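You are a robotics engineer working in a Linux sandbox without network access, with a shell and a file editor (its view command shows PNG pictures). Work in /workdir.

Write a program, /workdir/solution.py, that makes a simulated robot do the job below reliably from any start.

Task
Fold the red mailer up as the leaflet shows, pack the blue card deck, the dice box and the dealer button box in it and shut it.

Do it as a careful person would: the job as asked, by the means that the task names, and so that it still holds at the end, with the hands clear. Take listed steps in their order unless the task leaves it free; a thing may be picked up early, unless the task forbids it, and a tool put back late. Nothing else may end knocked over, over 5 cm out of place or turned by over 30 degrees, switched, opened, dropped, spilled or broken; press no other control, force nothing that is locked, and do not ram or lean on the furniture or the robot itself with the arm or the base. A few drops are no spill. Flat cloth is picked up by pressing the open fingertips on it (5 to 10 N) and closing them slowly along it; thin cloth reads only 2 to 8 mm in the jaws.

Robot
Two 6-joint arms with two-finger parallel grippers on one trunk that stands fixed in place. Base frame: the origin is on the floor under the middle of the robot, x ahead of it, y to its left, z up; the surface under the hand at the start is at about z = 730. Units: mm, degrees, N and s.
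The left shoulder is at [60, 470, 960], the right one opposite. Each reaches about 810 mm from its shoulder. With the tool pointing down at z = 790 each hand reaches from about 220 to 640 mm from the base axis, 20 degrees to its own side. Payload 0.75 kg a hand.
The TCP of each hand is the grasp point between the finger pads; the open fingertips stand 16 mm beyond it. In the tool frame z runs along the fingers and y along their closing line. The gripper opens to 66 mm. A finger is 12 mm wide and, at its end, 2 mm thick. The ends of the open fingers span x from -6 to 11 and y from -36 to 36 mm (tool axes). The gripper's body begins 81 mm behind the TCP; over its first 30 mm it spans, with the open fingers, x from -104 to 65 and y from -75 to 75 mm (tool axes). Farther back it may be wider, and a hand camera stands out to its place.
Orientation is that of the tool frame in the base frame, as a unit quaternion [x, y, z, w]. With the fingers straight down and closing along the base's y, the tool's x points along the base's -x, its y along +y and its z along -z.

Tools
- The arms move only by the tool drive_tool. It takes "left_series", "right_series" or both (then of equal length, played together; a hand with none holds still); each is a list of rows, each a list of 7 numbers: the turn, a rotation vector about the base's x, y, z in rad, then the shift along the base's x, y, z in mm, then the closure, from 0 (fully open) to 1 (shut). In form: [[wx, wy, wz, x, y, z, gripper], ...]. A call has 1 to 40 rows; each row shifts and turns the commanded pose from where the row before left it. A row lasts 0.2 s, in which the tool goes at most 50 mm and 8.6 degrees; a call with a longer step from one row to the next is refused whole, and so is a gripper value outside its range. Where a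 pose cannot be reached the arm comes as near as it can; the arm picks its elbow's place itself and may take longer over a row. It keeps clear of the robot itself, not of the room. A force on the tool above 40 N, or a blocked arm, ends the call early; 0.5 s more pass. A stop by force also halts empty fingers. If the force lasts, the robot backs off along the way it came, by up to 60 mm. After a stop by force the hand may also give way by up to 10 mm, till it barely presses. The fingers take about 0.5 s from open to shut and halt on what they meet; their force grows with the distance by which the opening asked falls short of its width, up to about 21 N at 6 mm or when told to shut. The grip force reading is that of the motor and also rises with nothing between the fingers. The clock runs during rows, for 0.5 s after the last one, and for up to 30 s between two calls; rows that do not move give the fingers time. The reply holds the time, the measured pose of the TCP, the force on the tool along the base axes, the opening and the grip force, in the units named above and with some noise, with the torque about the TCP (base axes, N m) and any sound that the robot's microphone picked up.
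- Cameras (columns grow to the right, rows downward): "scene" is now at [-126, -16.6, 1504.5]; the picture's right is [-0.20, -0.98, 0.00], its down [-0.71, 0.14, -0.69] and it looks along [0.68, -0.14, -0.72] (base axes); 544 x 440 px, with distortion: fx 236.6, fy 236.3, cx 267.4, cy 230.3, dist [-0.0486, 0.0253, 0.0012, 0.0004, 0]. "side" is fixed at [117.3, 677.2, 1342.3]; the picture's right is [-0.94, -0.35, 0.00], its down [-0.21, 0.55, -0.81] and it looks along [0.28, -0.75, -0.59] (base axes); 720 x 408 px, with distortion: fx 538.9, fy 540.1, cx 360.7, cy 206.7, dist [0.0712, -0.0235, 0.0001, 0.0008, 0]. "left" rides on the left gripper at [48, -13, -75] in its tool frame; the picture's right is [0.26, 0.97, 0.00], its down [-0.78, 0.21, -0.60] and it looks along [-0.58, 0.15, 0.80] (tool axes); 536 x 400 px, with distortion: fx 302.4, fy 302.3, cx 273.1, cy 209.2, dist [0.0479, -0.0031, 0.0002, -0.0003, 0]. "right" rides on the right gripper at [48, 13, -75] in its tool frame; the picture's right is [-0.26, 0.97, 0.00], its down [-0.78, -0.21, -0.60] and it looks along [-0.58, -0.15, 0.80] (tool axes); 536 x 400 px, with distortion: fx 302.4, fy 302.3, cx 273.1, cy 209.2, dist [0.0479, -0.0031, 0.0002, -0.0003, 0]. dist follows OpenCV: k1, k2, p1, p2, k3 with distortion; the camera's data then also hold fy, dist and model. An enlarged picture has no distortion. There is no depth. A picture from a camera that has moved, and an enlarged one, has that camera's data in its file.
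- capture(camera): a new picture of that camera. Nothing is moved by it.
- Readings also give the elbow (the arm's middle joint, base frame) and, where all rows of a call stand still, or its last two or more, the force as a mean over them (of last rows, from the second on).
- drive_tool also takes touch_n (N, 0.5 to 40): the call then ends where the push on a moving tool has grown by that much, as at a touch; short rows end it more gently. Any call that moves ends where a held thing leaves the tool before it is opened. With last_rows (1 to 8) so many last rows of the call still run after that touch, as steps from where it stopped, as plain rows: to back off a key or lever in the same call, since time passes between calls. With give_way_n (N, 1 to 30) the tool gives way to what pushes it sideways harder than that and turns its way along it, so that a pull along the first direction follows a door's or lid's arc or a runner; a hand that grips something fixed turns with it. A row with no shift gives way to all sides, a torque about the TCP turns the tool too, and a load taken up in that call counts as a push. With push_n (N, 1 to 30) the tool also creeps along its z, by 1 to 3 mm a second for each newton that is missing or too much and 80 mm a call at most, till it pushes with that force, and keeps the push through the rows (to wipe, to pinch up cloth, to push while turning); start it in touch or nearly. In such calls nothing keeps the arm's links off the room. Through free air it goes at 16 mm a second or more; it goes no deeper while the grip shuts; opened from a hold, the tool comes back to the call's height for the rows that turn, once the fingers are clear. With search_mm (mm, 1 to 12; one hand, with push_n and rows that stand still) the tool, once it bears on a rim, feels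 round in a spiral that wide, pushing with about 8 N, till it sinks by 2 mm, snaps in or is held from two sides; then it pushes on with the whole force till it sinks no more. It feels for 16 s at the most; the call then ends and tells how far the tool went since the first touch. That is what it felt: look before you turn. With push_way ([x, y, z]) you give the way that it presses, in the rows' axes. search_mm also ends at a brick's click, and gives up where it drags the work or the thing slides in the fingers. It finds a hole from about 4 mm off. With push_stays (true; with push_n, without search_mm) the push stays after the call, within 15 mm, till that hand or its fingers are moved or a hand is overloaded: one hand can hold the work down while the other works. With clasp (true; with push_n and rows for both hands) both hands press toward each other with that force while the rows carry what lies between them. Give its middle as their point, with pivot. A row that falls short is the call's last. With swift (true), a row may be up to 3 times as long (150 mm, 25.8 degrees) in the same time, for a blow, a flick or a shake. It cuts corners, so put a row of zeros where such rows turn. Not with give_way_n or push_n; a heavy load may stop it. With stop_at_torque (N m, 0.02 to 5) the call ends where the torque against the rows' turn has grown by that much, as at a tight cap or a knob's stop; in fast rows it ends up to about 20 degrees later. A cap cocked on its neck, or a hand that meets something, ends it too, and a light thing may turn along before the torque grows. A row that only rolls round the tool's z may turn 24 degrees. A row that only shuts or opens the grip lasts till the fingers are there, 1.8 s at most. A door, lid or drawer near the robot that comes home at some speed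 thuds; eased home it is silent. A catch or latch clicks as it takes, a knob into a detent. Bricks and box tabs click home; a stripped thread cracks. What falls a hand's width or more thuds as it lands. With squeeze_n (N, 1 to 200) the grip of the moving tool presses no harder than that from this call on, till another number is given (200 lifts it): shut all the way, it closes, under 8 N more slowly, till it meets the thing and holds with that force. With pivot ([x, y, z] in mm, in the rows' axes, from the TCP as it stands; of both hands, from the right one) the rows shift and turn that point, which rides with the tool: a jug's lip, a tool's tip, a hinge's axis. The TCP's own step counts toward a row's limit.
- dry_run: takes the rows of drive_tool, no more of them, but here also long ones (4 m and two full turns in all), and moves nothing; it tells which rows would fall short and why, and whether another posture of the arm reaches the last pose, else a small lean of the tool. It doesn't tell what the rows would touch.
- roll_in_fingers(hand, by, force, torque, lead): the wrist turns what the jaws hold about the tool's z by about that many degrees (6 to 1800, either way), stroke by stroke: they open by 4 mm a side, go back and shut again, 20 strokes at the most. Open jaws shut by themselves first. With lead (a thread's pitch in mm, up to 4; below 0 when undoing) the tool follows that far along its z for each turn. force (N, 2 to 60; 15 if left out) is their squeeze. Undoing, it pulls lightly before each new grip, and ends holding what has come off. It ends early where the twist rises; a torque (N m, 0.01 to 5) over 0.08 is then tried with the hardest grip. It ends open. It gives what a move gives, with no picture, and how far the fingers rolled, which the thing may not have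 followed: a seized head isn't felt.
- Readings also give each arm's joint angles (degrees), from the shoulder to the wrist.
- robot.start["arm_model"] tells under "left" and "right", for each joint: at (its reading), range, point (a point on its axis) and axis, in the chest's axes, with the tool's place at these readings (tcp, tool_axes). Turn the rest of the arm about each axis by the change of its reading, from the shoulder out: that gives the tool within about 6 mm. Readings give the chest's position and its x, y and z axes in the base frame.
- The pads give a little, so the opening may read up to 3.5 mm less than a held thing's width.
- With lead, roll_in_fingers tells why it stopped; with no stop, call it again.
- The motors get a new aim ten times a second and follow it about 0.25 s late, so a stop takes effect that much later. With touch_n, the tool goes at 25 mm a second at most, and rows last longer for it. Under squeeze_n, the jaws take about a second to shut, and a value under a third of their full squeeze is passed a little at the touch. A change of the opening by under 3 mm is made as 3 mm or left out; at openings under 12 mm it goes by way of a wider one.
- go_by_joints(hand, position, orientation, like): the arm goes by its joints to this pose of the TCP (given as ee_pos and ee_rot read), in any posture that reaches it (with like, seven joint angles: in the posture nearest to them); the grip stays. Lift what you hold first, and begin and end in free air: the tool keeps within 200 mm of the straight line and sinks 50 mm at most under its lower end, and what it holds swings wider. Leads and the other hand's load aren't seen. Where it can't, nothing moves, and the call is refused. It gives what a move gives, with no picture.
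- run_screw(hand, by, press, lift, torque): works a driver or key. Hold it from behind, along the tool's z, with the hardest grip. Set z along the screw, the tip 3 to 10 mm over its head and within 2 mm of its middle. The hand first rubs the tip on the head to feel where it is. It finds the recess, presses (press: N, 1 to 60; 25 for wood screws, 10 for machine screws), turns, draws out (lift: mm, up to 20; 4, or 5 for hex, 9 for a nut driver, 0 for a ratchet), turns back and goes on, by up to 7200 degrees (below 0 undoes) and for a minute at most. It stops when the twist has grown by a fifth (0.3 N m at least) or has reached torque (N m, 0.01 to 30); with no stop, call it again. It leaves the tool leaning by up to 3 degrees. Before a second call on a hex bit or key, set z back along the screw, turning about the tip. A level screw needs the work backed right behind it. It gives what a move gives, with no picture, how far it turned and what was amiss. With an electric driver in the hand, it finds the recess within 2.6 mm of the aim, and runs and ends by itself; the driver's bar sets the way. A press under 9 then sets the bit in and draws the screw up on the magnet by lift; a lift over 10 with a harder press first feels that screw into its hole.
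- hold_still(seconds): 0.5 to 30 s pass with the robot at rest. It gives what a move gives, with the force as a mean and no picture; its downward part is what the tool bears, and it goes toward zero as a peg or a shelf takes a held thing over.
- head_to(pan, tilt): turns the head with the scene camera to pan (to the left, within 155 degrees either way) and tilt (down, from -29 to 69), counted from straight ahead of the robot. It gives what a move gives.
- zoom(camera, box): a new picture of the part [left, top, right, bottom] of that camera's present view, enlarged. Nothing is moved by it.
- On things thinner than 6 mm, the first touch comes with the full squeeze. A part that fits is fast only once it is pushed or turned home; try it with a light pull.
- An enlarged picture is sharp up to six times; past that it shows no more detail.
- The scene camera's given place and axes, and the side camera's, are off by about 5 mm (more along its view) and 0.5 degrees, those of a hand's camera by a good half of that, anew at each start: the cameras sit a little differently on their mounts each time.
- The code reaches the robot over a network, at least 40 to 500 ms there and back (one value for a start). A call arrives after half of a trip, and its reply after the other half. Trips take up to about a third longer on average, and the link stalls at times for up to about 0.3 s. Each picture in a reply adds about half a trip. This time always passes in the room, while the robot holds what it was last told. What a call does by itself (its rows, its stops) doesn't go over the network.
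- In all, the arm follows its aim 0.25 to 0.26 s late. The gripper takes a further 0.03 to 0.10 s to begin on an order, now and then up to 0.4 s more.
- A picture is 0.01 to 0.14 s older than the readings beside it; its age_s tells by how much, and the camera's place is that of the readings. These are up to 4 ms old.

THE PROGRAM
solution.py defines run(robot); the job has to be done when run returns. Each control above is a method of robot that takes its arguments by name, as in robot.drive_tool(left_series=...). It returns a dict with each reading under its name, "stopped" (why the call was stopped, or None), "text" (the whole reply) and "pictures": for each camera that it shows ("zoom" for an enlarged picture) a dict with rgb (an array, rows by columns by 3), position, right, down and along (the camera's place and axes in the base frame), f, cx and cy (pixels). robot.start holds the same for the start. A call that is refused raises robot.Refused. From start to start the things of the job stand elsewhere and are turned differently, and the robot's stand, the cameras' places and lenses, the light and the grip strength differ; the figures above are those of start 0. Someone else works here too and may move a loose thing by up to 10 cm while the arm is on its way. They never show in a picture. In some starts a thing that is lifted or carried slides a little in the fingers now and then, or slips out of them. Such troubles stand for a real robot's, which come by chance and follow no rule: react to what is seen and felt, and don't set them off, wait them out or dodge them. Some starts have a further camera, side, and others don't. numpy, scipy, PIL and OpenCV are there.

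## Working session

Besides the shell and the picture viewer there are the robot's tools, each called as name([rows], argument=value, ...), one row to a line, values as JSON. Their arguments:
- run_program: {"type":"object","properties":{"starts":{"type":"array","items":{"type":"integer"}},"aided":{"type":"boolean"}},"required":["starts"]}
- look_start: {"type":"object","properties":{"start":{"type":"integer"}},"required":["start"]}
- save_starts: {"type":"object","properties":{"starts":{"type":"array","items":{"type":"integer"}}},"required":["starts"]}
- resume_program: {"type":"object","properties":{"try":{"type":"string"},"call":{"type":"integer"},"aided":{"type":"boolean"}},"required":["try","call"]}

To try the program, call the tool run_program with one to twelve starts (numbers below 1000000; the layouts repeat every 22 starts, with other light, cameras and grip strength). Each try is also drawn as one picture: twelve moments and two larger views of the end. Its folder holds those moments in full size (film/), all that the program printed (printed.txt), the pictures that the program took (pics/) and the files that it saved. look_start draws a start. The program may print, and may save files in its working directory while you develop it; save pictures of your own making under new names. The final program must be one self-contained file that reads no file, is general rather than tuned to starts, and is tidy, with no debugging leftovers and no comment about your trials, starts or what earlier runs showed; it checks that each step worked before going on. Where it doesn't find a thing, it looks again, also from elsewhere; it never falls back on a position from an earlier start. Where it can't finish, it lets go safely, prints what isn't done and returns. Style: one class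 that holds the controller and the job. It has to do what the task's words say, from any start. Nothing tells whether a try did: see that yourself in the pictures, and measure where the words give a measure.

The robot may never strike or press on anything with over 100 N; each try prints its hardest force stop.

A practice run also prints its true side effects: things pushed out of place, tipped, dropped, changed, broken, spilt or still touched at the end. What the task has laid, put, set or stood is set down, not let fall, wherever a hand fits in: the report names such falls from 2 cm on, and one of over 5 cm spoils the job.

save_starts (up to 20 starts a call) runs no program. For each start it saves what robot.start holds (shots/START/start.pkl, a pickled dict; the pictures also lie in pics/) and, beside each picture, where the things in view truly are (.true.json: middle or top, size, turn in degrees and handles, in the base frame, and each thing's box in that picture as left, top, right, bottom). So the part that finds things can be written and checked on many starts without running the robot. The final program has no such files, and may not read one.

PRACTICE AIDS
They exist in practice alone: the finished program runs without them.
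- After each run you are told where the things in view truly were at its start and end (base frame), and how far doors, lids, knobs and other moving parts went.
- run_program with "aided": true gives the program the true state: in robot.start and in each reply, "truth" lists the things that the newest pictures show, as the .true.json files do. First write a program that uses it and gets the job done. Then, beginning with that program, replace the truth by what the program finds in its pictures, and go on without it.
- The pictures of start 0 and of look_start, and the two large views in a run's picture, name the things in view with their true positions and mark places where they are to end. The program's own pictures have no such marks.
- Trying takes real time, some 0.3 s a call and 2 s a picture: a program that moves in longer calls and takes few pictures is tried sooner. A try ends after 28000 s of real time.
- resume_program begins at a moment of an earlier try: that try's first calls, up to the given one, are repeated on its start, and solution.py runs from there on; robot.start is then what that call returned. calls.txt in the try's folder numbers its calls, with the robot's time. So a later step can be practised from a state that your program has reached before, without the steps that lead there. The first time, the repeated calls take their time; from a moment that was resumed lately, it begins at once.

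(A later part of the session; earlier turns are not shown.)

```bash
cd /workdir; cat src/b_motion.py src/c_see.py
```

```text
class Packer:
    """Drives the two arms, keeps track of the mailer and does the job."""

    def __init__(self, robot):
        self.robot = robot
        self.now = robot.start
        self.errors = {'left': np.zeros(21), 'right': np.zeros(21), 'scene': np.zeros(6)}
        self.press = {h: np.zeros(3) for h in SIDE}
        self.grip = {h: 1 - self.width(h) / OPENING for h in SIDE}
        self.command, self.aim, self.wish, self.way = {}, {}, {}, {}
        for h in SIDE:
            self.resync(h)
        self.scene = None
        self.state = np.zeros(3 + len(CREASES))
        self.slack = np.full(len(CREASES), 0.3)
        self.things = {}
        self.packed = []
        self.clicks = 0

    # ---- Moving the arms

    def joints(self, hand):
        return np.radians(np.delete(self.now[hand + '_joint angles'], 2))

    def width(self, hand):
        return self.now[hand + '_gripper_width']

    def pose(self, hand):
        return bent(hand, self.joints(hand), self.errors[hand])

    def resync(self, hand, sagging=True):
        """Takes up the arm's command anew from its readings, as after a stop."""
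        q = self.joints(hand)
        self.command[hand] = forward(hand, q + sagging * SAG * weight_torque(hand, q))
        self.aim[hand], self.wish[hand], self.way[hand] = self.pose(hand), q, np.zeros(6)
        self.press[hand] = np.zeros(3)

    def steps(self, hand, path, speed, spin):
        """Cuts a path of waypoints into steps of one row each."""
        (p, R), g, f = self.aim[hand], self.grip[hand], self.press[hand]
        out = []
        for p1, R1, g1, f1 in path:
            g1 = g if g1 is None else g1
            f1 = -f1 * UP if np.isscalar(f1) else np.asarray(f1, float)
            q, q1 = inverse(hand, p, R), inverse(hand, p1, R1)
            w = turn_of(R1 @ R.T)
            by_joints = np.degrees(np.linalg.norm(w)) > 35 or abs(q1[5] - q[5]) > np.pi
            swing = np.degrees(max(np.linalg.norm(w), by_joints * abs(q1[5] - q[5]) * 1.2))
            n = int(np.ceil(max(np.linalg.norm(p1 - p) / speed, swing / spin, np.linalg.norm(f1 - f) / 5, 1)))
            for k in np.arange(1, n + 1) / n:
                Rk = forward(hand, q + (q1 - q) * k)[1] if by_joints else turn(w * k) @ R
                out.append((p + (p1 - p) * k, Rk, g1, f + (f1 - f) * k))
            p, R, g, f = p1, R1, g1, f1
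        return out

    def rows(self, hand, steps):
        """Rows that bring the true tool to the steps, making up for the joints' errors, sag, friction and give."""
        rows, errors = [], self.errors[hand]
        for p, R, g, f in steps:
            q = inverse(hand, p - errors[12:15], R)
            load = weight_torque(hand, q)
            _, _, at, axes = chain(hand, q)
            push = np.cross(axes, p + R[:, 2] * TIP - at) @ f / 1000
            q = q - errors[:6] + errors[6:12] * load
            self.way[hand] = np.clip(self.way[hand] + (q - self.wish[hand]) / np.radians(0.1), -1, 1)
            goal_p, goal_R = forward(hand, q + SAG * load + PLAY * self.way[hand] + GIVE * push)
            last_p, last_R = self.command[hand]
            w, d = turn_of(goal_R @ last_R.T), goal_p - last_p
            w, d = w / max(1, np.linalg.norm(w) / 0.149), d / max(1, np.linalg.norm(d) / 49.5)
            rows.append([float(x) for x in (*w, *d, np.clip(g, 0, 1))])
            self.command[hand] = last_p + d, turn(w) @ last_R
            self.wish[hand], self.aim[hand], self.grip[hand], self.press[hand] = q, (p, R), g, f
        return rows

    def move(self, paths, speed=25, spin=6, rest=0, **options):
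        """Plays a path for each hand in `paths`; false if the robot stopped short."""
        steps = {h: self.steps(h, path, speed, spin) for h, path in paths.items()}
        n = max(len(s) for s in steps.values()) + rest
        for i in range(0, n, 40):
            series = {h + '_series': self.rows(h, (s + s[-1:] * n)[i:min(n, i + 40)]) for h, s in steps.items()}
            try:
                self.now = self.robot.drive_tool(**series, **options)
            except self.robot.Refused:
                for h in steps:
                    self.resync(h)
                return False
            text = self.now['text']
            self.clicks += text.count('click')
            if self.now['stopped'] or 'out of reach' in text:
                for h in steps:
                    self.resync(h, not self.now['stopped'] or 'held thing' in text)
                return False
        return True

    def learn(self, hand):
        """Folds what the joints missed in free air into the command."""
        miss = np.clip(self.joints(hand) - self.wish[hand], -0.02, 0.02)
        self.command[hand] = forward(hand, inverse(hand, *self.command[hand]) + miss * np.abs(self.way[hand]))
        self.wish[hand] = self.wish[hand] + miss

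    def miss(self, hand):
        return self.pose(hand)[0] - self.aim[hand][0]

    def goto(self, paths, tolerance=3.0, tries=2, **options):
        """A move through free air that is corrected till it ends within the tolerance."""
        for _ in range(tries + 1):
            if not self.move(paths, **options):
                return False
            for h in paths:
                self.learn(h)
            paths = {h: [(*self.aim[h], None, 0)] for h in paths if np.linalg.norm(self.miss(h)) > tolerance}
            options = {'rest': 1}
            if not paths:
                break
        return True

    def point(self, uvw):
        """A point given in the mailer's axes, in the base frame."""
        return rot_z(np.radians(self.state[2])) @ np.asarray(uvw, float) + [*self.state[:2], TABLE]

    def local(self, point):
        return (point - self.point((0, 0, 0))) @ rot_z(np.radians(self.state[2]))

    def at(self, uvw, fingers, closing, grip=1, finger=0, force=0):
        """The waypoint with a fingertip at uvw: that on the tool's side `finger` (1 or -1), or their middle (0).

        All is in the mailer's axes; a force that is a plain number presses down."""
        M = rot_z(np.radians(self.state[2]))
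        R = M @ frame(fingers, closing)
        force = force if np.isscalar(force) else M @ np.asarray(force, float)
        return self.point(uvw) - R @ [0, finger * OPENING / 2 * (1 - grip), TIP], R, grip, force

    def tip(self, hand, finger=0):
        """Where that fingertip truly is, in the mailer's axes."""
        p, R = self.pose(hand)
        return self.local(p + R @ [0, finger * self.width(hand) / 2, TIP])

    def retire(self, *hands, out=400, ahead=300):
        """Takes the hands up and aside, out of the head camera's way."""
        paths = {}
        for h in hands:
            p, R = self.aim[h]
            aside = np.array([ahead, SIDE[h] * out, 930.0])
            paths[h] = [(np.array([*p[:2], max(p[2], 880)]), R, None, 0), (aside, frame(-UP, (0, 1, 0)), None, 0)]
        self.move(paths, speed=35, spin=8)

    # ---- Seeing

    def robot_pieces(self):
        """Convex clouds of points that hold both arms and the plate that they stand on."""
        pieces = [np.array(PLATE_EDGE)]
        for h in SIDE:
            p, R = self.pose(h)
            pieces += [part @ R.T + p for part in hand_parts(h, self.width(h))]
            shoulder, _, elbow, wrist = chain(h, self.joints(h))[2][:4]
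            for a, b in ((shoulder, elbow), (elbow, wrist)):
                pieces.append(np.vstack([block((-38, 38), (-38, 38), (-38, 38)) + c for c in np.linspace(a, b, 4)]))
        return pieces

    def view(self, camera, picture):
        """A picture without distortion, with its camera's true place, its map of red card and its clear pixels."""
        rgb, f, centre = picture['rgb'].astype('f4'), picture['f'], np.array([picture['cx'], picture['cy']])
        clear = np.ones(rgb.shape[:2], 'f4')
        if 'dist' in picture:
            lens, ideal = (np.array([[f, 0, centre[0]], [0, fy, centre[1]], [0, 0, 1]]) for fy in (picture['fy'], f))
            rgb, clear = (cv2.undistort(image, lens, np.asarray(picture['dist']), None, ideal) for image in (rgb, clear))
        given = picture['position'], np.array([picture[k] for k in ('right', 'down', 'along')])
        q = self.joints(camera) if camera in SIDE else None
        view = dict(camera=camera, rgb=rgb, f=f, centre=centre, given=given, joints=q,
                    spread=np.repeat([1.5, 0.006] if camera in SIDE else [0.05, 0.0001], 3))
        view['place'], view['axes'] = true_camera(view, self.errors[camera])
        for piece in self.robot_pieces():
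            ahead = piece[(piece - view['place']) @ view['axes'][2] > 12]
            if len(ahead) > 2:
                cv2.fillConvexPoly(clear, cv2.convexHull(np.round(project(view, ahead)).astype('i4')), 0)
        view['clear'] = cv2.erode(clear, np.ones((7, 7), 'u1'))
        redness = (rgb[..., 0] - rgb[..., 1]) / (rgb[..., 0] + rgb[..., 1] + 8)
        shown = redness[view['clear'] > 0.5]
        red, plain = np.median(np.r_[shown[shown > 0.34], 0.5]), np.median(np.r_[shown[shown < 0.12], 0.0])
        view['card'] = np.clip((redness - plain) / (red - plain) * 1.4 - 0.2, 0, 1).astype('f4')
        return view

    def capture(self, camera):
        return self.view(camera, self.robot.capture(camera=camera)['pictures'][camera])

    def enlarge(self, points, margin=30):
        """The head camera's enlarged view of the given points."""
        whole, seen = self.scene['size'], project(self.scene, points)
        part = max((np.ptp(seen, axis=0) + margin * self.scene['f'] / 450) / whole)
        half = whole / 2 * min(part, 1)
        middle = np.clip((seen.min(0) + seen.max(0)) / 2, half, whole - half)
        box = [float(x) for x in (*middle - half, *middle + half)]
        return self.view('scene', self.robot.zoom(camera='scene', box=box)['pictures']['zoom'])

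    def mailer_view(self, margin=30):
        turns, shifts = placed_panels(self.state)
        corners = np.vstack([np.array(p[3]) @ R[:, :2].T + s for p, R, s in zip(PANELS.values(), turns, shifts)])
        return self.enlarge(np.maximum(corners, [220, -2000, 0]), margin)

    def table_view(self):
        return self.enlarge(block((220, 620), (-430, 430), (TABLE, TABLE)))

    def angle(self, crease):
        return self.state[3 + CREASES.index(crease)]

    def angles(self, **changes):
        return {**dict(zip(CREASES, self.state[3:])), **changes}

    def expect(self, angles):
        """Notes the angles at which creases should now stand, for the next look to start from."""
        for crease, angle in angles.items():
            self.state[3 + CREASES.index(crease)] = angle
            self.slack[CREASES.index(crease)] = 8

    def settle(self, views, state, ranges):
        """Fits the mailer near `state`, first trying each crease in `ranges` at all of its angles there."""
        spread = np.r_[15, 15, 6, self.slack]
        state = fit_mailer(views, state, np.r_[spread[:3], np.minimum(self.slack, 1.5)], [(4, 32), (2, 12)])[0]
        for crease, (low, high) in ranges.items():
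            trials = np.tile(state, (int((high - low) / 5) + 1, 1))
            trials[:, 3 + CREASES.index(crease)] = np.linspace(low, high, len(trials))
            state = min(trials, key=lambda trial: mismatch(views, trial))
        state, _, _, good, share = fit_mailer(views, state, spread, [(3, 18), (2, 10), (1, 6), (1, 4)])
        return state, share * (good > 50)

    def look(self, ranges=None, hands=()):
        """Brings the mailer's state up to date; where it isn't found as expected, it is searched for."""
        ranges = ranges or {}
        for attempt in range(3):
            views = [self.mailer_view(30 + 60 * attempt)] + [self.capture(h) for h in (SIDE if attempt else hands)]
            state, share = self.settle(views, self.state, ranges)
            if share < 0.68:
                headings = self.state[2] + np.arange(-48, 49, 6)
                other = self.settle(views, search_mailer(self.table_view(), self.state, headings), ranges)
                state, share = max((state, share), other, key=lambda fit: fit[1])
            if share > 0.55:
                self.state = state
                return
        raise RuntimeError('the mailer is not seen as it should be')

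    def find_blank(self):
        """Finds the flat blank anywhere on the table; gives the head camera's view of it."""
        for _ in range(3):
            self.state = search_mailer(self.table_view(), self.state, range(-180, 180, 6))
            view = self.mailer_view(50)
            view['spread'] = CAMERA_SPREAD['scene']
            self.state, _, _, good, share = fit_mailer([view], self.state, np.r_[30, 30, 10, self.slack], FIRST_PASSES)
            if good > 100 and share > 0.6:
                return view
        raise RuntimeError('the flat mailer is not found')

    def sighting(self, view):
        """Where a camera truly is by its view of the flat blank, and how firmly that is known; None if unclear."""
        place, axes = true_camera(view, self.errors[view['camera']])
        view = dict(view, place=place, axes=axes, spread=np.repeat([20, 0.07], 3))
        for nudge in np.vstack([np.zeros(3), axes * 0.09, axes * -0.09]):
            start = shifted(view, np.r_[0, 0, 0, nudge])
            _, error, cover, good, share = fit_mailer([start], self.state, np.full(len(self.state), 1e-3), FIRST_PASSES)
            if good > 60 and share > 0.75:
                found = shifted(start, error[0])
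                scatter = np.diag(np.repeat([0.5, 0.002], 3) ** 2) * (view['camera'] in SIDE)
                return view, found['place'], found['axes'], np.linalg.inv(np.linalg.cholesky(cover[-6:, -6:] + scatter))

    def solve_errors(self, views):
        """Sets the errors of arms and cameras, and the blank's pose, that best explain the views; tells if they do."""
        sightings = [s for s in map(self.sighting, views) if s]
        spread = np.r_[np.tile(np.r_[ARM_SPREAD, CAMERA_SPREAD['hand']], 2), CAMERA_SPREAD['scene'], 15, 15, 2]
        middle = np.array([*self.state[:2], 0])

        def split(x):
            left, right, scene, blank = np.split(x * spread, [21, 42, 48])
            return {'left': left, 'right': right, 'scene': scene}, blank

        def misses(x):
            errors, blank = split(x)
            M, out = rot_z(np.radians(blank[2])), []
            for view, place, axes, firmness in sightings:
                p, A = true_camera(view, errors[view['camera']])
                out.append(firmness @ np.r_[p - M @ (place - middle) - middle - [*blank[:2], 0], turn_of(A.T @ axes @ M.T)])
            return np.array(out)

        x, weights = np.zeros(len(spread)), np.ones((len(sightings), 1))
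        for _ in range(3):
            x = least_squares(lambda x: np.r_[x, (misses(x) * weights).ravel()], x, method='lm', ftol=1e-3).x
            weights = 1 / np.sqrt(1 + (misses(x) ** 2).mean(1, keepdims=True) / 3)
        self.errors, blank = split(x)
        self.state[:3] += blank
        sound = [s[0]['camera'] for s, weight in zip(sightings, weights) if weight > 0.6]
        return 'scene' in sound and min(map(sound.count, SIDE)) >= 5

    def calibrate(self):
        """Each hand looks at the flat blank from several poses, which tells where hands and cameras truly are."""
        self.robot.head_to(pan=0, tilt=58)
        self.retire(*SIDE)
        whole = self.capture('scene')
        self.scene = {key: whole[key] for key in ('place', 'axes', 'f', 'centre')}
        self.scene['size'] = np.array(whole['clear'].shape[::-1], float)
        for _ in range(4):
            views = [self.find_blank()]
            across = np.clip(self.point((70, 0, 0))[1], -60, 60)
            for hand, s in SIDE.items():
                mirror = np.array([1, s, 1])
                for place, fingers, closing in SURVEY:
                    goal = place * mirror + [0, across, 0], frame(fingers * mirror, closing * mirror * s), 1, 0
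                    self.move({hand: [goal]}, speed=35, spin=8, rest=2)
                    views.append(self.capture(hand))
                self.retire(hand)
            before = self.state.copy()
            self.find_blank()
            if np.abs(self.state - before)[:3].max() < 2.5:
                self.solve_errors(views)
                sound = self.solve_errors(views)
                self.aim = {h: self.pose(h) for h in SIDE}
                if sound:
                    return
        raise RuntimeError('the hands could not be calibrated on the flat mailer')

    def find_thing(self, name):
        """Searches the table for a thing; gives its x, y and bearing."""
        top = TABLE + THINGS[name][2]
        sides = (1, -1) if self.things.get(name, (0, 1 if name == 'blue card deck' else -1))[1] > 0 else (-1, 1)
        for attempt in range(3):
            for s in sides:
                view = self.enlarge(block((200, 640), (-30 * s, 640 * s), (top, top)), 0)
                _, rough = match_thing(view, name, np.array([400, 300 * s, top]), 340, 2.5, range(0, 360, 10))
                score, found = match_thing(view, name, np.array([*rough[:2], top]), 8, 1, rough[2] + np.arange(-10, 11, 2))
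                if score > 0.62:
                    self.things[name] = found
                    return found
            self.retire(*SIDE, out=(500, 180, 330)[attempt], ahead=(230, 250, 480)[attempt])
        raise RuntimeError(f'the {name} is not found')
```

```bash
cd /workdir; cat src/d_job.py src/z_end.py src/dev_tail.py mk.py
```

```text
    # ---- Handling the things

    def grasp_pose(self, name, place, tilt, height, grip):
        """The waypoint with the fingertips round a thing at `place` (x, y, bearing), `height` over the table."""
        bearing = wrap(place[2], 90 if THINGS[name][0] == THINGS[name][1] else 180)
        R = rot_z(np.radians(bearing)) @ frame(lean(tilt, 0), (0, 1, 0))
        return np.array([*place[:2], TABLE + height]) - R[:, 2] * TIP, R, grip, 0

    def holds(self, hand, name):
        return abs(self.width(hand) - THINGS[name][1] + 1.5) < 5

    def pick(self, name, tilt):
        """Takes a thing from the table across its width, looking at it on the way down; gives the hand."""
        wide = max(0, 1 - (THINGS[name][1] + 22) / OPENING)

        def over(height, grip=wide):
            return self.grasp_pose(name, self.things[name], tilt, height, grip)

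        for _ in range(6):
            hand = 'left' if self.find_thing(name)[1] > 0 else 'right'
            for height, span, tolerance in ((115, 30, 5), (42, 14, 2)):
                self.goto({hand: [over(height)]}, tolerance)
                x, y, bearing = self.things[name]
                score, place = match_thing(self.capture(hand), name, np.array([x, y, TABLE + THINGS[name][2]]),
                                           span, 1, bearing + np.arange(-9, 10, 1.5))
                if score < 0.55:
                    break
                self.things[name] = place
            else:
                self.goto({hand: [over(27)]}, 1.5, speed=8)
                self.move({hand: [over(4)]}, speed=6)
                if self.miss(hand)[2] < 6:
                    self.move({hand: [over(4, 1)]}, rest=3)
                    self.move({hand: [over(20, 1)]}, speed=8)
                    if self.holds(hand, name):
                        return hand
                    self.move({hand: [over(5, 1), over(5, 0)]}, speed=8, rest=2)
                self.move({hand: [over(45, None)]}, speed=10)
            self.retire(hand)
        raise RuntimeError(f'the {name} could not be picked up')

    def in_the_way(self, name):
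        x, y = self.things[name][:2]
        return not (x > 505 and (y > 360 or y < -310))

    def park(self, name):
        hand = self.pick(name, 0)
        others = [place[:2] for other, place in self.things.items() if other != name]
        slots = [np.array([540, SIDE[hand] * y, 0]) for y in range(400 if hand == 'left' else 345, 580, 20)]
        slot = max(slots, key=lambda slot: min(100, *(np.linalg.norm(slot[:2] - other) for other in others)))
        self.goto({hand: [self.grasp_pose(name, place, 0, 36, 1) for place in (self.things[name], slot)]}, 6, speed=20)
        self.move({hand: [self.grasp_pose(name, slot, 0, 4, 1)]}, speed=6)
        self.move({hand: [self.grasp_pose(name, slot, 0, 4, 0)]}, rest=2)
        self.move({hand: [self.grasp_pose(name, slot, 0, 45, 0)]}, speed=10)
        self.retire(hand)
        self.find_thing(name)

    def clear_table(self):
        """Sets the things down out of the way of the folding."""
        for name in THINGS:
            self.find_thing(name)
        for name in THINGS:
            for _ in range(4):
                if self.in_the_way(name):
                    self.park(name)

    # ---- Turning the flat blank

    def slide_track(self, goal, count):
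        """Poses that lead the blank to the goal and keep its far edge off the leaflet."""
        def extent(heading):
            return (EDGE_AT @ rot_z(np.radians(heading))[0]).max()
        track = np.linspace(self.state[:3], goal, count)
        limit = np.maximum(FAR_LIMIT, self.state[0] + extent(self.state[2]) - 3 * np.arange(count))
        track[:, 0] = np.minimum(track[:, 0], limit - [extent(heading) for heading in track[:, 2]])
        return track

    def slide(self, track):
        """Both hands press on the blank with their shut fingertips and lead it along the track."""
        inland = cv2.erode(AREAS.max(0), np.ones((41, 41), 'u1'))
        spots = np.array([(u, v, 0) for u in range(-100, 300, 20) for v in range(-210, 211, 20)
                          if inland[v + 320, u + 320] and not (abs(u) < 70 and 75 < abs(v) < 108)])
        ways = np.array([spots @ rot_z(np.radians(a)).T + [x, y, TABLE] for x, y, a in track])
        fits = [(ways[..., 0] > 228).all(0) & (np.linalg.norm(ways[..., :2] - [60, 470 * s], axis=2) < 560).all(0)
                for s in SIDE.values()]
        apart = (ways[:, :, None, 1] - ways[:, None, :, 1]).min(0)
        cost = (np.linalg.norm((spots[:, None] + spots) / 2 - [60, 0, 0], axis=2) + 2 * np.abs(apart - 200)
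                + 1e3 * ~(fits[0][:, None] & fits[1] & (apart > 155)))
        chosen = dict(zip(SIDE, np.unravel_index(cost.argmin(), cost.shape)))

        def press(hand, k, height, force=0, pull=0):
            way = ways[:, chosen[hand]]
            R = frame(lean(10, -90 * SIDE[hand]), (0, 1, 0))
            ahead = way[min(k + 1, len(way) - 1)] - way[max(k - 1, 0)]
            return way[k] + UP * height - R[:, 2] * TIP, R, 1, pull * ahead / (np.linalg.norm(ahead) + 0.5) - force * UP

        self.goto({h: [press(h, 0, 80), press(h, 0, 15)] for h in SIDE}, 6)
        self.move({h: [press(h, 0, 4), press(h, 0, 3, 15)] for h in SIDE}, speed=5)
        self.move({h: [press(h, k, 3, 15, 5) for k in range(1, len(track))] for h in SIDE}, speed=50)
        self.move({h: [press(h, len(track) - 1, 4), press(h, len(track) - 1, 60)] for h in SIDE}, speed=15)

    def turn_blank(self):
        """Turns the blank so that its front wall faces the right hand and its lid the left."""
        for _ in range(10):
            self.look()
            off = CROSSWISE - self.state[:3]
            if np.abs(off[:2]).max() < 14 and abs(off[2]) < 4.5:
                return
            part = min(1, 50 / (abs(off[2]) + 1e-6))
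            count = int((np.linalg.norm(off[:2]) + 2.5 * abs(off[2])) * part / 8) + 3
            self.slide(self.slide_track(self.state[:3] + off * part, count))
            self.state[:3] += off * part * 0.85
            self.move({h: [(np.array([300, 300 * s, 900.0]), self.aim[h][1], 1, 0)] for h, s in SIDE.items()}, speed=35)
        raise RuntimeError('the blank could not be turned')

    # ---- The job

    def plan(self):
        return [('finding the mailer', self.calibrate),
                ('clearing the table', self.clear_table),
                ('turning the blank', self.turn_blank)]

    def work(self):
        plan = self.plan()
        for k, (_, step) in enumerate(plan):
            try:
                step()
            except RuntimeError as trouble:
                print(f'Stopped: {trouble}. Not done: ' + ', '.join(name for name, _ in plan[k:]) + '.')
                return
        print('The mailer is folded, packed and shut.')


def run(robot):
    Packer(robot).work()


# ======== development only
import pickle, time, sys, traceback
np.set_printoptions(precision=1, suppress=True, linewidth=220)
SHORT = [''.join(w[0].upper() for w in c.split()) if ' ' in c else {'front':'F','back':'B','lid':'LID','tuck':'TK'}[c] for c in CREASES]
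def truth_state(T):
    x = np.full(19, np.nan)
    for t in T or []:
        if t['name'] == 'red mailer': x[:3] = *t['centre'][:2], wrap(t['yaw'] + 90)
        elif 'now' in t and t['name'].startswith('red mailer'):
            n = t['name'][11:].replace('tuck flap', 'tuck').replace(' lid wing', ' wing').replace(' wall top', ' top').replace(' wall', '')
            x[3 + CREASES.index(n)] = t['now']
    return x
class Spy:
    def __init__(s, robot, job):
        s.r, s.job, s.start, s.Refused, s.calls, s.truth, s.pics = robot, job, robot.start, robot.Refused, 0, robot.start.get('truth'), 0
    def call(s, name, **k):
        s.calls += 1
        try: r = getattr(s.r, name)(**k)
        except s.Refused as e:
            s.job.say('  !! refused', name, str(e)[:200]); raise
        s.truth = r.get('truth', s.truth)
        if name == 'drive_tool':
            extra = [l for l in r['text'].split('\n') if l.strip() and not l.startswith(('clock', 'left_', 'right_', 'chest', 'head pan', 'stops so far')) and 'joints allow' not in l]
            if extra: s.job.say('  !!', s.calls, sys._getframe(4).f_code.co_name, sys._getframe(4).f_lineno, str(extra)[:260])
        return r
    def drive_tool(s, **k): return s.call('drive_tool', **k)
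    def capture(s, **k): return s.call('capture', **k)
    def zoom(s, **k): return s.call('zoom', **k)
    def head_to(s, **k): return s.call('head_to', **k)
    def hold_still(s, **k): return s.call('hold_still', **k)
class Dev(Packer):
    def __init__(s, robot):
        s.log, s.t0 = [], time.time()
        super().__init__(Spy(robot, s))
    def say(s, *a): print(*a, file=open('say.txt', 'a'))
    def snapshot(s): return pickle.dumps({k: v for k, v in s.__dict__.items() if k not in ('robot', 'now', 'log', 't0')})
    def view(s, camera, picture):
        s.log.append(('view', s.robot.calls, camera, dict(picture, rgb=cv2.imencode('.png', picture['rgb'][..., ::-1])[1]), s.snapshot(), {k: v for k, v in s.now.items() if k not in ('pictures', 'truth', 'arm_model')}, s.robot.truth))
        return super().view(camera, picture)
    def move(s, paths, *a, **k):
        ok = super().move(paths, *a, **k); x = truth_state(s.robot.truth)
        f = sys._getframe(1); f = f.f_back if f.f_code.co_name == 'goto' else f
        s.log.append(('move', s.robot.calls, f.f_code.co_name, f.f_lineno, s.now['clock'], x, s.state.copy(), {h: (s.tip(h), s.miss(h) @ rot_z(np.radians(s.state[2])), np.array(s.now[h + '_wrist_force']), s.width(h), np.degrees(s.joints(h)), h in paths) for h in SIDE}))
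        return ok
    def show(s, tag):
        x = truth_state(s.robot.truth); d = s.state - x
        s.say(f'{s.robot.calls:4d} t{s.now["clock"]:.0f} {tag}', s.state[:3], 'err', d[:3], ' '.join(f'{n}={a:.0f}' + (f'({e:+.0f})' if abs(e) > 2.5 else '') for n, a, e in zip(SHORT, s.state[3:], d[3:]) if abs(a) > 1 or abs(e) > 2.5))
    def settle(s, *a):
        r = super().settle(*a); s.shares = getattr(s, 'shares', []) + [round(float(r[1]), 2)]; return r
    def look(s, *a, **k):
        s.shares = []
        try: return super().look(*a, **k)
        finally: s.show(f'look {sys._getframe(1).f_code.co_name} {s.shares}')
    def sighting(s, v):
        r = super().sighting(v)
        if not r: s.say('no sighting', v['camera'], s.robot.calls)
        return r
    def solve_errors(s, sightings):
        r = super().solve_errors(sightings)
        for c, e in s.errors.items(): s.say(c, *((np.degrees(e[:12]), e[12:18], np.degrees(e[18:])) if c in SIDE else (e[:3], np.degrees(e[3:]))))
        s.say('blank', r, s.state[:3], 'true', truth_state(s.robot.truth)[:3])
        return r
    def find_thing(s, name):
        r = super().find_thing(name); t = [t for t in s.robot.truth or [] if t['name'] == name]
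        s.say(s.robot.calls, 'found', name, r, t and (t[0]['centre'], t[0]['yaw'], t[0]['tilt'])); return r
    def work(s):
        plan = s.plan(); first = 0
        if RESUME:
            first, s.robot.calls, blob = RESUME; s.__dict__.update(pickle.loads(blob))
        try:
            for k, (name, step) in list(enumerate(plan))[first:LAST]:
                s.log.append(('stage', s.robot.calls, k, s.snapshot(), s.now['clock'])); s.say(f'== {k} {name} call {s.robot.calls} real {time.time() - s.t0:.0f}')
                step()
            s.log.append(('stage', s.robot.calls, k + 1, s.snapshot(), s.now['clock'])); s.say(f'== END call {s.robot.calls} real {time.time() - s.t0:.0f}')
        except Exception:
            s.say('FAILED', traceback.format_exc()[-500:]); print('FAILED', k, traceback.format_exc().split('\n')[-2])
        pickle.dump(s.log, open('log.pkl', 'wb'))
def run(robot):
    Dev(robot).work()
"""mk.py final | mk.py dev [LAST] | mk.py RUN STAGE [LAST]"""
import sys,pickle,glob
a=sys.argv[1:]; text=''.join(open(f).read() for f in sorted(glob.glob('src/?_*.py')))
if a[0]!='final':
    res=None
    if a[0]!='dev':
        l=[l for l in pickle.load(open(f'runs/{a[0]}/log.pkl','rb')) if l[0]=='stage' and l[2]==int(a[1])][0]; res=(l[2],l[1],l[3]); print('call',l[1],'clock',l[4]); a=a[1:]
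    text+=f'\nRESUME={res!r}\nLAST={int(a[1]) if len(a)>1 else None}\n'+open('src/dev_tail.py').read()
open('solution.py','w').write(text)
```

```bash
cd /workdir; cat dev.py
```

```text
SHORT={'left back ear':'LBE','left front ear':'LFE','right back ear':'RBE','right front ear':'RFE','left outer wall':'LO','left wall top':'LT','left inner wall':'LI','right outer wall':'RO','right wall top':'RT','right inner wall':'RI','back wall':'B','front wall':'F','lid':'LID','tuck flap':'TK','left lid wing':'LW','right lid wing':'RW'}
class Dev(Core):
    def state(s,ignore=(),**k):
        if (type(s.robot).__name__=='Mock'): s.robot.set(s,{a.replace('_',' '):b for a,b in k.items()},ignore)
    def truth_box(s,c=None):
        if (type(s.robot).__name__=='Mock'):
            if c: s.c=np.array([*c,TABLE]); s.M=np.eye(3)
            return
        t=[t for t in s.now['truth'] if t['name']=='red mailer'][0]
        s.c=np.array([*t['centre'][:2],TABLE]); s.M=rot_z(np.radians(t['yaw']+90))
    def cal0(s):
        s.offset={'left':np.radians([-0.52,-0.57,0.76,1.56,-0.71,0.23]),'right':np.radians([0.89,-0.01,0.54,-2.2,-1.59,-1.43])}
        s.flex={'left':np.radians([0,.04,-.11,-.29,-.26,.33]),'right':np.radians([0,-.03,-.08,-.08,-.19,0])}
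        s.shift={'left':np.array([-1.3,2.35,-1.95]),'right':np.array([-2.9,0,-.5])}
        for h in SIDE: s.resync(h)
        if STATE and type(s.robot).__name__!='Mock':
            for h,e in pickle.loads(STATE).items():
                s.aim[h],s.command[h]=e[:2]
                if len(e)>2: s.press[h],s.way[h],s.wish[h],s.grip[h]=e[2:]
    def at(s,uvw,z,y,g=1,tip=(0,0,16),f=0):
        R=s.M@frame(z,y); return s.c+s.M@np.asarray(uvw,float)-R@np.asarray(tip,float),R,g,(f if np.isscalar(f) else s.M@np.asarray(f,float))
    def spot(s,panel,angles,pt):
        R,p=fold(angles)[panel]; return R@np.asarray(pt,float)+p
    def on(s,panel,angles,pt,z,y,g=1,tip=(0,0,16),f=0):
        R,p=fold(angles)[panel]; return s.at(R@np.asarray(pt,float)+p,R@np.asarray(z,float),R@np.asarray(y,float),g,tip,f)
    def st(s,tag='',h=None,tip=(0,0,16),r=None):
        if (type(s.robot).__name__=='Mock'): return s.robot.report(tag)
        r=r or s.now; T=r['truth']; m=[t for t in T if t['name']=='red mailer']
        a={SHORT[t['name'][11:]]:round(t['now'],1) for t in T if t['name'][11:] in SHORT}
        o=f"{tag:10s} t={s.now['clock']:.0f} "
        if m: o+=f"box {m[0]['centre']} {m[0]['yaw']+90:.0f} tilt {m[0]['tilt']} "
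        for k in ([h] if isinstance(h,str) else h or []):
            p,R=s.pose(k); o+=f"{k[0]}:{s.M.T@(p+R@np.array(tip,float)-s.c)} F{s.M.T@np.array(s.now[k+'_wrist_force'])} w{s.now[k+'_gripper_width']:.0f} "
        print(o,' '.join(f'{k}={v}' for k,v in sorted(a.items()) if v), '')
    def shot(s,cam='scene',uvw=(0,0,40),size=220):
        if (type(s.robot).__name__=='Mock'): return
        if cam in SIDE:
            r=s.robot.capture(camera=cam)
        else:
            if not hasattr(s,'cams'): s.cams={}
            if cam not in s.cams: s.cams[cam]=s.robot.capture(camera=cam)['pictures'][cam]
            p=s.cams[cam]; d=s.c+s.M@np.array(uvw,float)-p['position']; k=p['f']/(d@p['along'])
            x=p['cx']+k*d@p['right']; y=p['cy']+k*d@p['down']; w=k*size; hh=w*p['rgb'].shape[0]/p['rgb'].shape[1]
            r=s.robot.zoom(camera=cam,box=[float(x-w),float(y-hh),float(x+w),float(y+hh)])
        s.log.append(('pic',cam,list(r['pictures'].values())[0],r.get('truth'),{k:v for k,v in s.now.items() if k not in('pictures','truth')}))
        if 'truth' in r: s.now=dict(s.now,truth=r['truth'])
        return r
    def save(s):
        if not (type(s.robot).__name__=='Mock'): pickle.dump(s.log,open('log.pkl','wb'))
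def lean(tilt,az):
    t,a=np.radians([tilt,az]); return np.array([np.sin(t)*np.cos(a),np.sin(t)*np.sin(a),-np.cos(t)])
def level(tilt,az):
    a=np.radians(az); return lean(tilt,az),(-np.sin(a),np.cos(a),0)

def hold(s,h,uv,f=15,o=None,high=100):
    o=o or (lean(14,-80*SIDE[h]),(-SIDE[h],0,0)); A=lambda w,f=0:s.at((*uv,w),*o,g=1,f=f)
    s.goto(**{h:[A(high)]}); s.goto(**{h:[A(15)]})
    s.move(**{h:[A(4),A(3,f)]},speed=5); s.st('hold',h)
def edge_lift(s,h,panel,pt,out,steps,tilt=8,push=10,down=3,ysign=1,angles={},hinge=None,high=40,follow=0,gap=7,g=0,yaw=0,speed=2.5,mix=None):
    hinge=hinge or panel; out=np.array([*out,0.]); t=np.radians(tilt)
    z=-out*np.sin(t)-[0,0,np.cos(t)]; y=-out*ysign; tip=(0,-33*(1-g)*ysign if g<1 else 2*ysign,16); e=np.array([*pt,0.])
    z=turn(out*np.radians(yaw))@z
    A=lambda p,f=0,T=np.eye(3):s.at(p,T@z,T@y,g,tip,f); up=np.array([0,0,1.])
    s.goto(**{h:[A(e+out*gap+up*high)]}); s.goto(**{h:[A(e+out*gap+up*8)]},tol=1.2)
    gap-=1
    s.move(**{h:[A(e+out*gap+up*.5),A(e+out*gap+up*.5,down),A(e+up*.5,down),A(e-out+up*.5,-out*push-up*down)]},speed=2.5,rest=1); s.st('in',h,tip)
    a0=0
    for a1 in steps:
        path=[]
        for a in np.linspace(a0,a1,4)[1:]:
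            R,p=fold({**angles,**(mix(a) if mix else {hinge:a})})[panel]; T=turn(turn_of(R)*follow); path.append(A(R@(e-out-up)+p,-R@out*push,T))
        s.move(**{h:path},speed=speed); s.st(f'lift{a1}',h,tip); a0=a1
    q=R@(e+out*4)+p
    s.move(**{h:[A(q,0,T),A([*(e+out*7)[:2],q[2]],0,T)]},speed=6); s.st('rel',h,tip)
def drag(s,pts,c1,h1,f=10,speed=8,tilt=10):
    """pts: {hand:(u,v)}"""
    c0=s.c.copy(); h0=np.arctan2(s.M[1,0],s.M[0,0]); h1=np.radians(h1); c1=np.array([*c1,TABLE])
    def P(h,t,w,f=0):
        R=frame(lean(tilt,-90*SIDE[h]),(0,1,0)); p=c0+(c1-c0)*t**2+rot_z(h0+(h1-h0)*t)@[*pts[h],w]
        return p-R[:,2]*16,R,1,f
    s.goto(**{h:[P(h,0,100)] for h in pts}); s.goto(**{h:[P(h,0,15)] for h in pts})
    s.move(**{h:[P(h,0,4),P(h,0,3,f)] for h in pts},speed=5); s.st('press',list(pts))
    n=int(max(np.linalg.norm(P(h,1,0)[0]-P(h,0,0)[0]) for h in pts)*1.15/speed)+2
    s.move(**{h:[P(h,t,3,f) for t in np.arange(1,n+1)/n] for h in pts},speed=50); s.truth_box(); 
    if type(s.robot).__name__=='Mock': cc,MM=c1,rot_z(h1)
    s.st('dragged',list(pts))
    s.move(**{h:[P(h,1,4),P(h,1,60)] for h in pts},speed=15)
    if type(s.robot).__name__=='Mock': s.c,s.M=cc,MM
def chain_angles(back,s,rest={}):
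    """natural lid/tuck angles with a push at s mm beyond the lid hinge"""
    el=lambda a:min(a,.42*a+6.5); inv=lambda e,r:max(e+r,(e-6.5)/.42)
    a={'back':back,'lid':0,'tuck':0}
    for _ in range(4):
        F=el(back)*190/(s+68*np.cos(np.radians(a['lid']+(a['tuck'] if s>114.5 else 0)))) if s>0 else 0
        a['lid']=inv(max(F*s,0)/174,rest.get('lid',0)); a['tuck']=inv(max(F*(s-114.5),0)/165,rest.get('tuck',0))
    return a
def push_path(s,h,keys,side,v=0,ysign=1,g=0,flat=False):
    """keys: (panel,angles,u,tilt,fn,ft); side=+1 hand on +u side"""
    out=[]
    for panel,ang,u,tilt,fn,ft in keys:
        R,p=fold(ang)[panel]; z=lean(tilt,90+90*side)
        y=(0,ysign,0) if flat else -np.cross(z,[0,1,0])*side*ysign
        tip=(0,0,16) if flat else (0,-33*(1-g)*ysign,16)
        out.append(s.at(R@[u,v,-1.5]+p,z,y,g,tip,R@np.array([-side*ft,0,fn])))
    return out
def M(a,k=22): return k*min(a,12)
def sweep(s,h,segs,side,v,ysign=1,flat=False,holder=None,speed=6):
    """segs: list of (g,[keys]); holder=(hand,uv,o,f)"""
    bias=getattr(s,'bias',0)
    for g,keys in segs:
        path=push_path(s,h,keys,side,v,ysign,g,flat); ns=[s.M@fold(k[1])[k[0]][0][:,2] for k in keys]
        mv={h:[(p+n*bias,R,g,f) for (p,R,g,f),n in zip(path,ns)]}
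        if holder:
            H,uv,o,f=holder; fx=(s.M.T@path[-1][3])[0]*.7; mv[H]=[s.at((*uv,3),*o,g=1,f=(-fx,0,-f))]
        s.move(speed=speed,rest=1,**mv)
        tip=np.array((0,0,16) if flat else (0,-33*(1-g)*ysign,16)); p,R=s.pose(h); e=path[-1][0]+path[-1][1]@tip-p-R@tip
        bias=s.bias=float(np.clip(bias+.7*e@ns[-1],-15,25))
        s.st('%.0f b%.0f'%(max(keys[-1][1].values()),bias),h,tip)
        if holder and type(s.robot).__name__!='Mock':
            p,R=s.pose(H); print('      holder',s.M.T@(p+R[:,2]*16-s.c),s.M.T@np.array(s.now[H+'_wrist_force']))
def angles_now(s,default):
    a=dict(default)
    if type(s.robot).__name__=='Mock': return a
    K={'B':'back','F':'front','LID':'lid','TK':'tuck','LBE':'left back ear','LFE':'left front ear','RBE':'right back ear','RFE':'right front ear','LW':'left wing','RW':'right wing','LO':'left outer','LT':'left top','LI':'left inner','RO':'right outer','RT':'right top','RI':'right inner'}
    for t in s.now['truth']:
        if t['name'][11:] in SHORT: a[K[SHORT[t['name'][11:]]]]=t['now']
    return a
def floor_hold(s,h,f=22,v=34,u=0,tilt=24):
    sg=SIDE[h]; o=(lean(tilt,-90*sg),(-sg,0,0)); A=lambda w,f=0,dv=0:s.at((u,sg*(v-dv),w),*o,g=1,f=f)
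    s.goto(**{h:[A(120)]}); s.goto(**{h:[A(60),A(15)]}); s.move(**{h:[A(4),A(3,f)]},speed=5); s.st('hold',h)
    return lambda: s.move(**{h:[A(4),A(120),s.at((u,sg*200,170),lean(10,-90*sg),o[1],1)]},speed=20)
def ear(s,h,wall,ang,top=168):
    sg=SIDE[h]; e=1 if wall=='back' else -1; name=f'{h} {wall} ear'; e0=ang.get(name,0); path=[]
    K=np.array([(-25,20,-90,0),(10,42,-90,0),(35,42,-90,0),(70,32,-95,30),(110,26,-125,70),(160,27,-152,90)] if e<0 else [(0,46,-90,0),(50,42,-88,0),(90,24,-85,25),(120,17,-40,55),(160,25,-25,75)],float)
    for a in np.linspace(e0-6,top-6,10):
        t,az,b=[np.interp(a,K[:,0],K[:,i]) for i in(1,2,3)]; b=np.radians(b); w=ang[wall]; w=np.interp(a,[e0,30,90,160],[w,max(w,78),max(w,78),70])
        path.append(s.at(s.spot(name,{**ang,wall:w,name:a},(e*(59+22),sg*(95+43),0)),lean(t,az*sg),(-sg*np.sin(b),np.cos(b),0),1))
    R=path[0][1]; c=s.spot(name,ang,(e*109,sg*151,0)); p=s.c+s.M@[c[0]+e*28,sg*138,24]-R[:,2]*16
    s.goto(**{h:[s.at((-10,sg*190,110),lean(25,-90*sg),(0,1,0)),(p-R[:,2]*60,R,1,0)]}); s.goto(**{h:[(p,R,1,0)]},tol=5); s.st('behind',h)
    s.move(**{h:path[:4]},speed=10); s.st('ear 1',h); s.move(**{h:path[4:]},speed=9,rest=1); s.st('ear',h)
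    p,R,g,f=path[-1]; n=s.M@[-e*10,0,0]
    s.move(**{h:[(p+n-R[:,2]*15,R,1,0),(p+n+[0,0,90],R,1,0)]},speed=15); s.st('ear up')
def roll(s,h,u=-5):
    sg=SIDE[h]
    def T(v,w,tilt,g=0,finger=1,f=0,back=0): # finger=+1 outer/lower, -1 inner/upper
        z=rot_x(-sg*np.radians(tilt))@lean(back,0); y=rot_x(-sg*np.radians(tilt))@[0,1,0]
        return s.at((u,sg*v,w),z,y,g,(0,sg*finger*33*(1-g),16),f)
    def on(o,k,r):
        p=s.spot(h+' inner',{h+' outer':o,h+' top':k*.4,h+' inner':k*.6},(0,sg*(173+r),-2.5)); return sg*p[1],p[2]
    tip=lambda finger,g=0:(0,sg*finger*33*(1-g),16)
    s.move(**{h:[T(262,60,10),T(257,40,50)]}); s.goto(**{h:[T(252,9,52)]}); s.move(**{h:[T(218,7,52)]},speed=6); s.st('under',h,tip(1))
    s.move(**{h:[T(*on(o,k,45),t) for o,k,t in((5,18,55),(20,25,58),(40,25,58),(60,25,58),(80,28,58),(90,35,58))]},speed=14); s.st('up',h,tip(1))
    s.move(**{h:[T(*on(o,k,45),t) for o,k,t in((70,25,58),(45,18,58))]+[T(225,85,60),T(255,80,62),T(225,100,62,0,-1)]},speed=20); s.st('off',h,tip(-1))
    s.move(**{h:[T(*on(o,k,48),t,0,-1) for o,k,t in((40,15,62),(55,22,62),(72,28,62),(90,35,60))]},speed=12); s.st('up2',h,tip(-1))
    def K(k,t,back):
        v,w=on(90,k,48); return T(v,w,t,max(0,1-(101-v)/np.cos(np.radians(t))/66),-1,back=back)
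    for seg in(((45,54,0),(55,48,0),(65,42,0),(75,35,2)),((85,28,4),(95,22,6),(105,17,8),(115,12,10)),((125,8,10),(135,5,10),(145,2,10)),((155,0,10),(165,0,10))):
        path=[K(*a) for a in seg]; s.move(**{h:path},speed=6); s.st(f'knee{seg[-1][0]}',h,tip(-1,path[-1][2]))
    s.move(**{h:[T(94.5,22,0,1,-1,back=10)]},speed=4,rest=3); s.st('pinch',h)
    s.move(**{h:[T(94.5,21,0,1,-1,12,back=10)]},speed=4,rest=3); s.st('press',h)
    s.shot('scene',uvw=(0,sg*60,40),size=170)
def hzoom(s,h,uvw,size):
    if type(s.robot).__name__=='Mock': return
    p=s.robot.capture(camera=h)['pictures'][h]; tp,tR=s.pose(h); R0=Rot.from_quat(s.now[h+'_ee_rot']).as_matrix()
    d=R0@tR.T@(s.c+s.M@np.array(uvw,float)-tp)+s.now[h+'_ee_pos']-p['position']; k=p['f']/(d@p['along'])
    x=p['cx']+k*d@p['right']; y=p['cy']+k*d@p['down']; w=k*size
    s.robot.zoom(camera=h,box=[float(max(x-w,0)),float(max(y-w*.75,0)),float(min(x+w,536)),float(min(y+w*.75,400))])
class Wall:
    def __init__(w,s,h,u=-11): w.s,w.h,w.sg,w.u=s,h,SIDE[h],u
    def T(W,v,w,tilt,g=0,finger=1,f=0,back=0):
        sg=W.sg; z=rot_x(-sg*np.radians(tilt))@lean(back,0); y=rot_x(-sg*np.radians(tilt))@[0,1,0]
        return W.s.at((W.u,sg*v,w),z,y,g,(0,sg*finger*33*(1-g),16),f)
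    def on(W,o,k,r):
        t=np.interp(k,[0,35,70,120,150,180],[0,10,35,70,95,90]); h=W.h
        p=W.s.spot(h+' inner',{h+' outer':o,h+' top':t,h+' inner':k-t},(0,W.sg*(173+r),-2.5)); return W.sg*p[1],p[2]
    def K(W,k,r,t,back=16,ff=0):
        v,w=W.on(90,k,r); F=ff*130/(r+5)
        return W.T(v,w,t,max(0,1-(100.5-v)/np.cos(np.radians(t))/66),-1,(0,-W.sg*2*ff,-F*np.sin(np.radians(k))),back)
    def go(W,*path,tag=None,**k):
        s=W.s; ok=s.move(**{W.h:list(path)},**k); g=path[-1][2]
        if tag and type(s.robot).__name__=='Mock': s.st(tag)
        elif tag:
            a=angles_now(s,{}); p,R=s.pose(W.h); m=[t for t in s.now['truth'] if t['name']=='red mailer']
            print(tag,[a.get(W.h+' '+k) for k in('outer','top','inner')],'tip',s.M.T@(p+R@[0,-W.sg*s.now[W.h+'_gripper_width']/2,16]-s.c),'w',s.now[W.h+'_gripper_width'],'Fz',s.now[W.h+'_wrist_force'][2],m and (m[0]['centre'],m[0]['yaw']+90))
        return 'click' in s.now['text']
    def raise_(W):
        s,h,sg,T,on=W.s,W.h,W.sg,W.T,W.on
        edge_lift(s,h,h+' inner',(0,sg*240),(0,sg),(25,48),tilt=5,push=12,down=8,follow=.55,ysign=sg,mix=lambda a:{h+' top':a*.35,h+' inner':a*.65})
        W.go(s.at((0,sg*250,70),lean(0,0),(0,-1,0),0),s.at((0,sg*265,70),lean(0,0),(0,1,0),0),spin=8,tag='turned'); W.go(T(257,40,50)); s.goto(**{h:[T(252,9,52)]}); W.go(T(218,7,52),speed=6,tag='under')
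        W.go(*[T(*on(o,k,45),t) for o,k,t in((5,18,55),(20,25,58),(40,25,58),(60,25,58),(80,28,58),(90,35,58))],speed=14,tag='up')
        W.go(*[T(*on(o,k,45),t) for o,k,t in((70,25,58),(45,18,58))],T(225,85,60),T(255,80,62),T(225,100,62,0,-1),speed=20)
    def knee(W):
        T,on,K=W.T,W.on,W.K
        W.go(*[T(*on(o,k,r),t,0,-1) for o,k,r,t in((40,15,32,62),(55,20,29,62),(72,25,27,62),(90,30,25,60))],speed=12,tag='up2')
        W.go(K(45,27,54,0),K(60,29,47,1),K(75,32,38,3),K(90,35,28,7),K(105,39,19,12),K(118,42,11),speed=4,tag='k118')
        W.go(K(100,42,11),K(90,30,11),K(90,18,11),speed=4)
        W.go(K(105,19,10,ff=1),K(120,21,8,ff=1),K(135,24,4,ff=1),K(150,27,0,ff=1),speed=3,tag='k150')
    def shut(W):
        s,h,T=W.s,W.h,W.T; P=lambda v,w,g,f=0:T(v,w,-2,g,-1,f,16)
        W.go(T(74,44,0,.6,-1,0,16),P(62,30,.4),P(60,10,.38),speed=6,rest=1,tag='low')
        for i in range(3):
            W.go(P(94,11,1),rest=4,tag='close',squeeze_n=200)
            if s.now[h+'_gripper_width']<11: break
            W.go(P(78,10,.62),rest=1)
        for n in(12,15,17):
            W.go(P(85,12,.7),P(85,36,.7),speed=6,rest=1,squeeze_n=200,tag='regrip')
            W.go(P(94,36,1),rest=5,squeeze_n=16,tag='sq')
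            if W.go(P(94,33,1,n*1.7),P(94,22,1,n*1.7),speed=1.5,squeeze_n=n,tag='slide'): break
        W.go(P(94,24,1),P(83,24,.65),rest=1,squeeze_n=200,tag='open')
    def seat(W):
        s,h,T=W.s,W.h,W.T; P=lambda v,w,g,f=0:T(v,w,0,g,-1,f,16)
        W.go(P(83,88,.65),speed=12); s.goto(**{h:[P(92.5,88,1)]},tol=1.5)
        for f in(12,24): W.go(P(92.5,73,1),P(92.5,72,1,f),speed=4,rest=1,tag='top')
        W.go(P(92.5,75,1),P(92.5,88,1),speed=8,tag='off')
class Lid:
    def __init__(l,s,L=-8): l.s,l.L,l.lean=s,L,25
    def ang(l,**k): return {'back':89.3,'lid':l.L,**k}
    def side(l,h,v,n,g,f=0,S=62,finger=0):
        sg=SIDE[h]; return l.s.on('lid',l.ang(),(127+S,sg*v,n),(-np.tan(np.radians(l.lean)),-sg,0),(0,0,sg),g,(0,sg*finger*33*(1-g),16),f)
    def wing(l,h,W,r=35,g=0,f=0):
        a=np.radians(W); return l.side(h,87+r*np.cos(a)+2.5*np.sin(a),r*np.sin(a)-2.5*np.cos(a),g,f,finger=1)
    def corner(l,h,L,T,g,r=42,V=45,lam=56,f=(0,0,0),off=0,half=31):
        sg=SIDE[h]; b=np.array([-np.cos(np.radians(half)),0,np.sin(np.radians(half))]); y=np.array([b[2],0,-b[0]]); lam=np.radians(lam); a=np.radians(T)
        p=np.array([241.5,sg*V,0])+r*np.array([np.cos(a),0,np.sin(a)])+(1.5+off)*np.array([np.sin(a),0,-np.cos(a)])
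        R=fold(l.ang(lid=L))['lid'][0]
        return l.s.on('lid',l.ang(lid=L),p,b*np.cos(lam)-[0,sg*np.sin(lam),0],-sg*y,g,(5,-sg*33*(1-g),16),R@np.array(f,float))
def front_hold(s,h,f=20,v=0):
    sg=SIDE[h]; o=(lean(22,-90*sg),(-sg,0,0)); A=lambda w,g,f=0,u=-58.8,dv=0:s.at((u,v+sg*dv,w),*o,g=g,f=f)
    s.goto(**{h:[A(110,.55,u=-70,dv=200),A(100,.55)]}); s.move(**{h:[A(42,.55)]},speed=12); s.move(**{h:[A(42,1)]},rest=3); s.move(**{h:[A(41,1,f)]}); s.st('hold',h)
    def off():
        s.move(**{h:[A(42,1),A(42,.55)]},rest=2); s.move(**{h:[A(100,.55),A(110,.55,u=-70,dv=220)]},speed=20)
    return off
```

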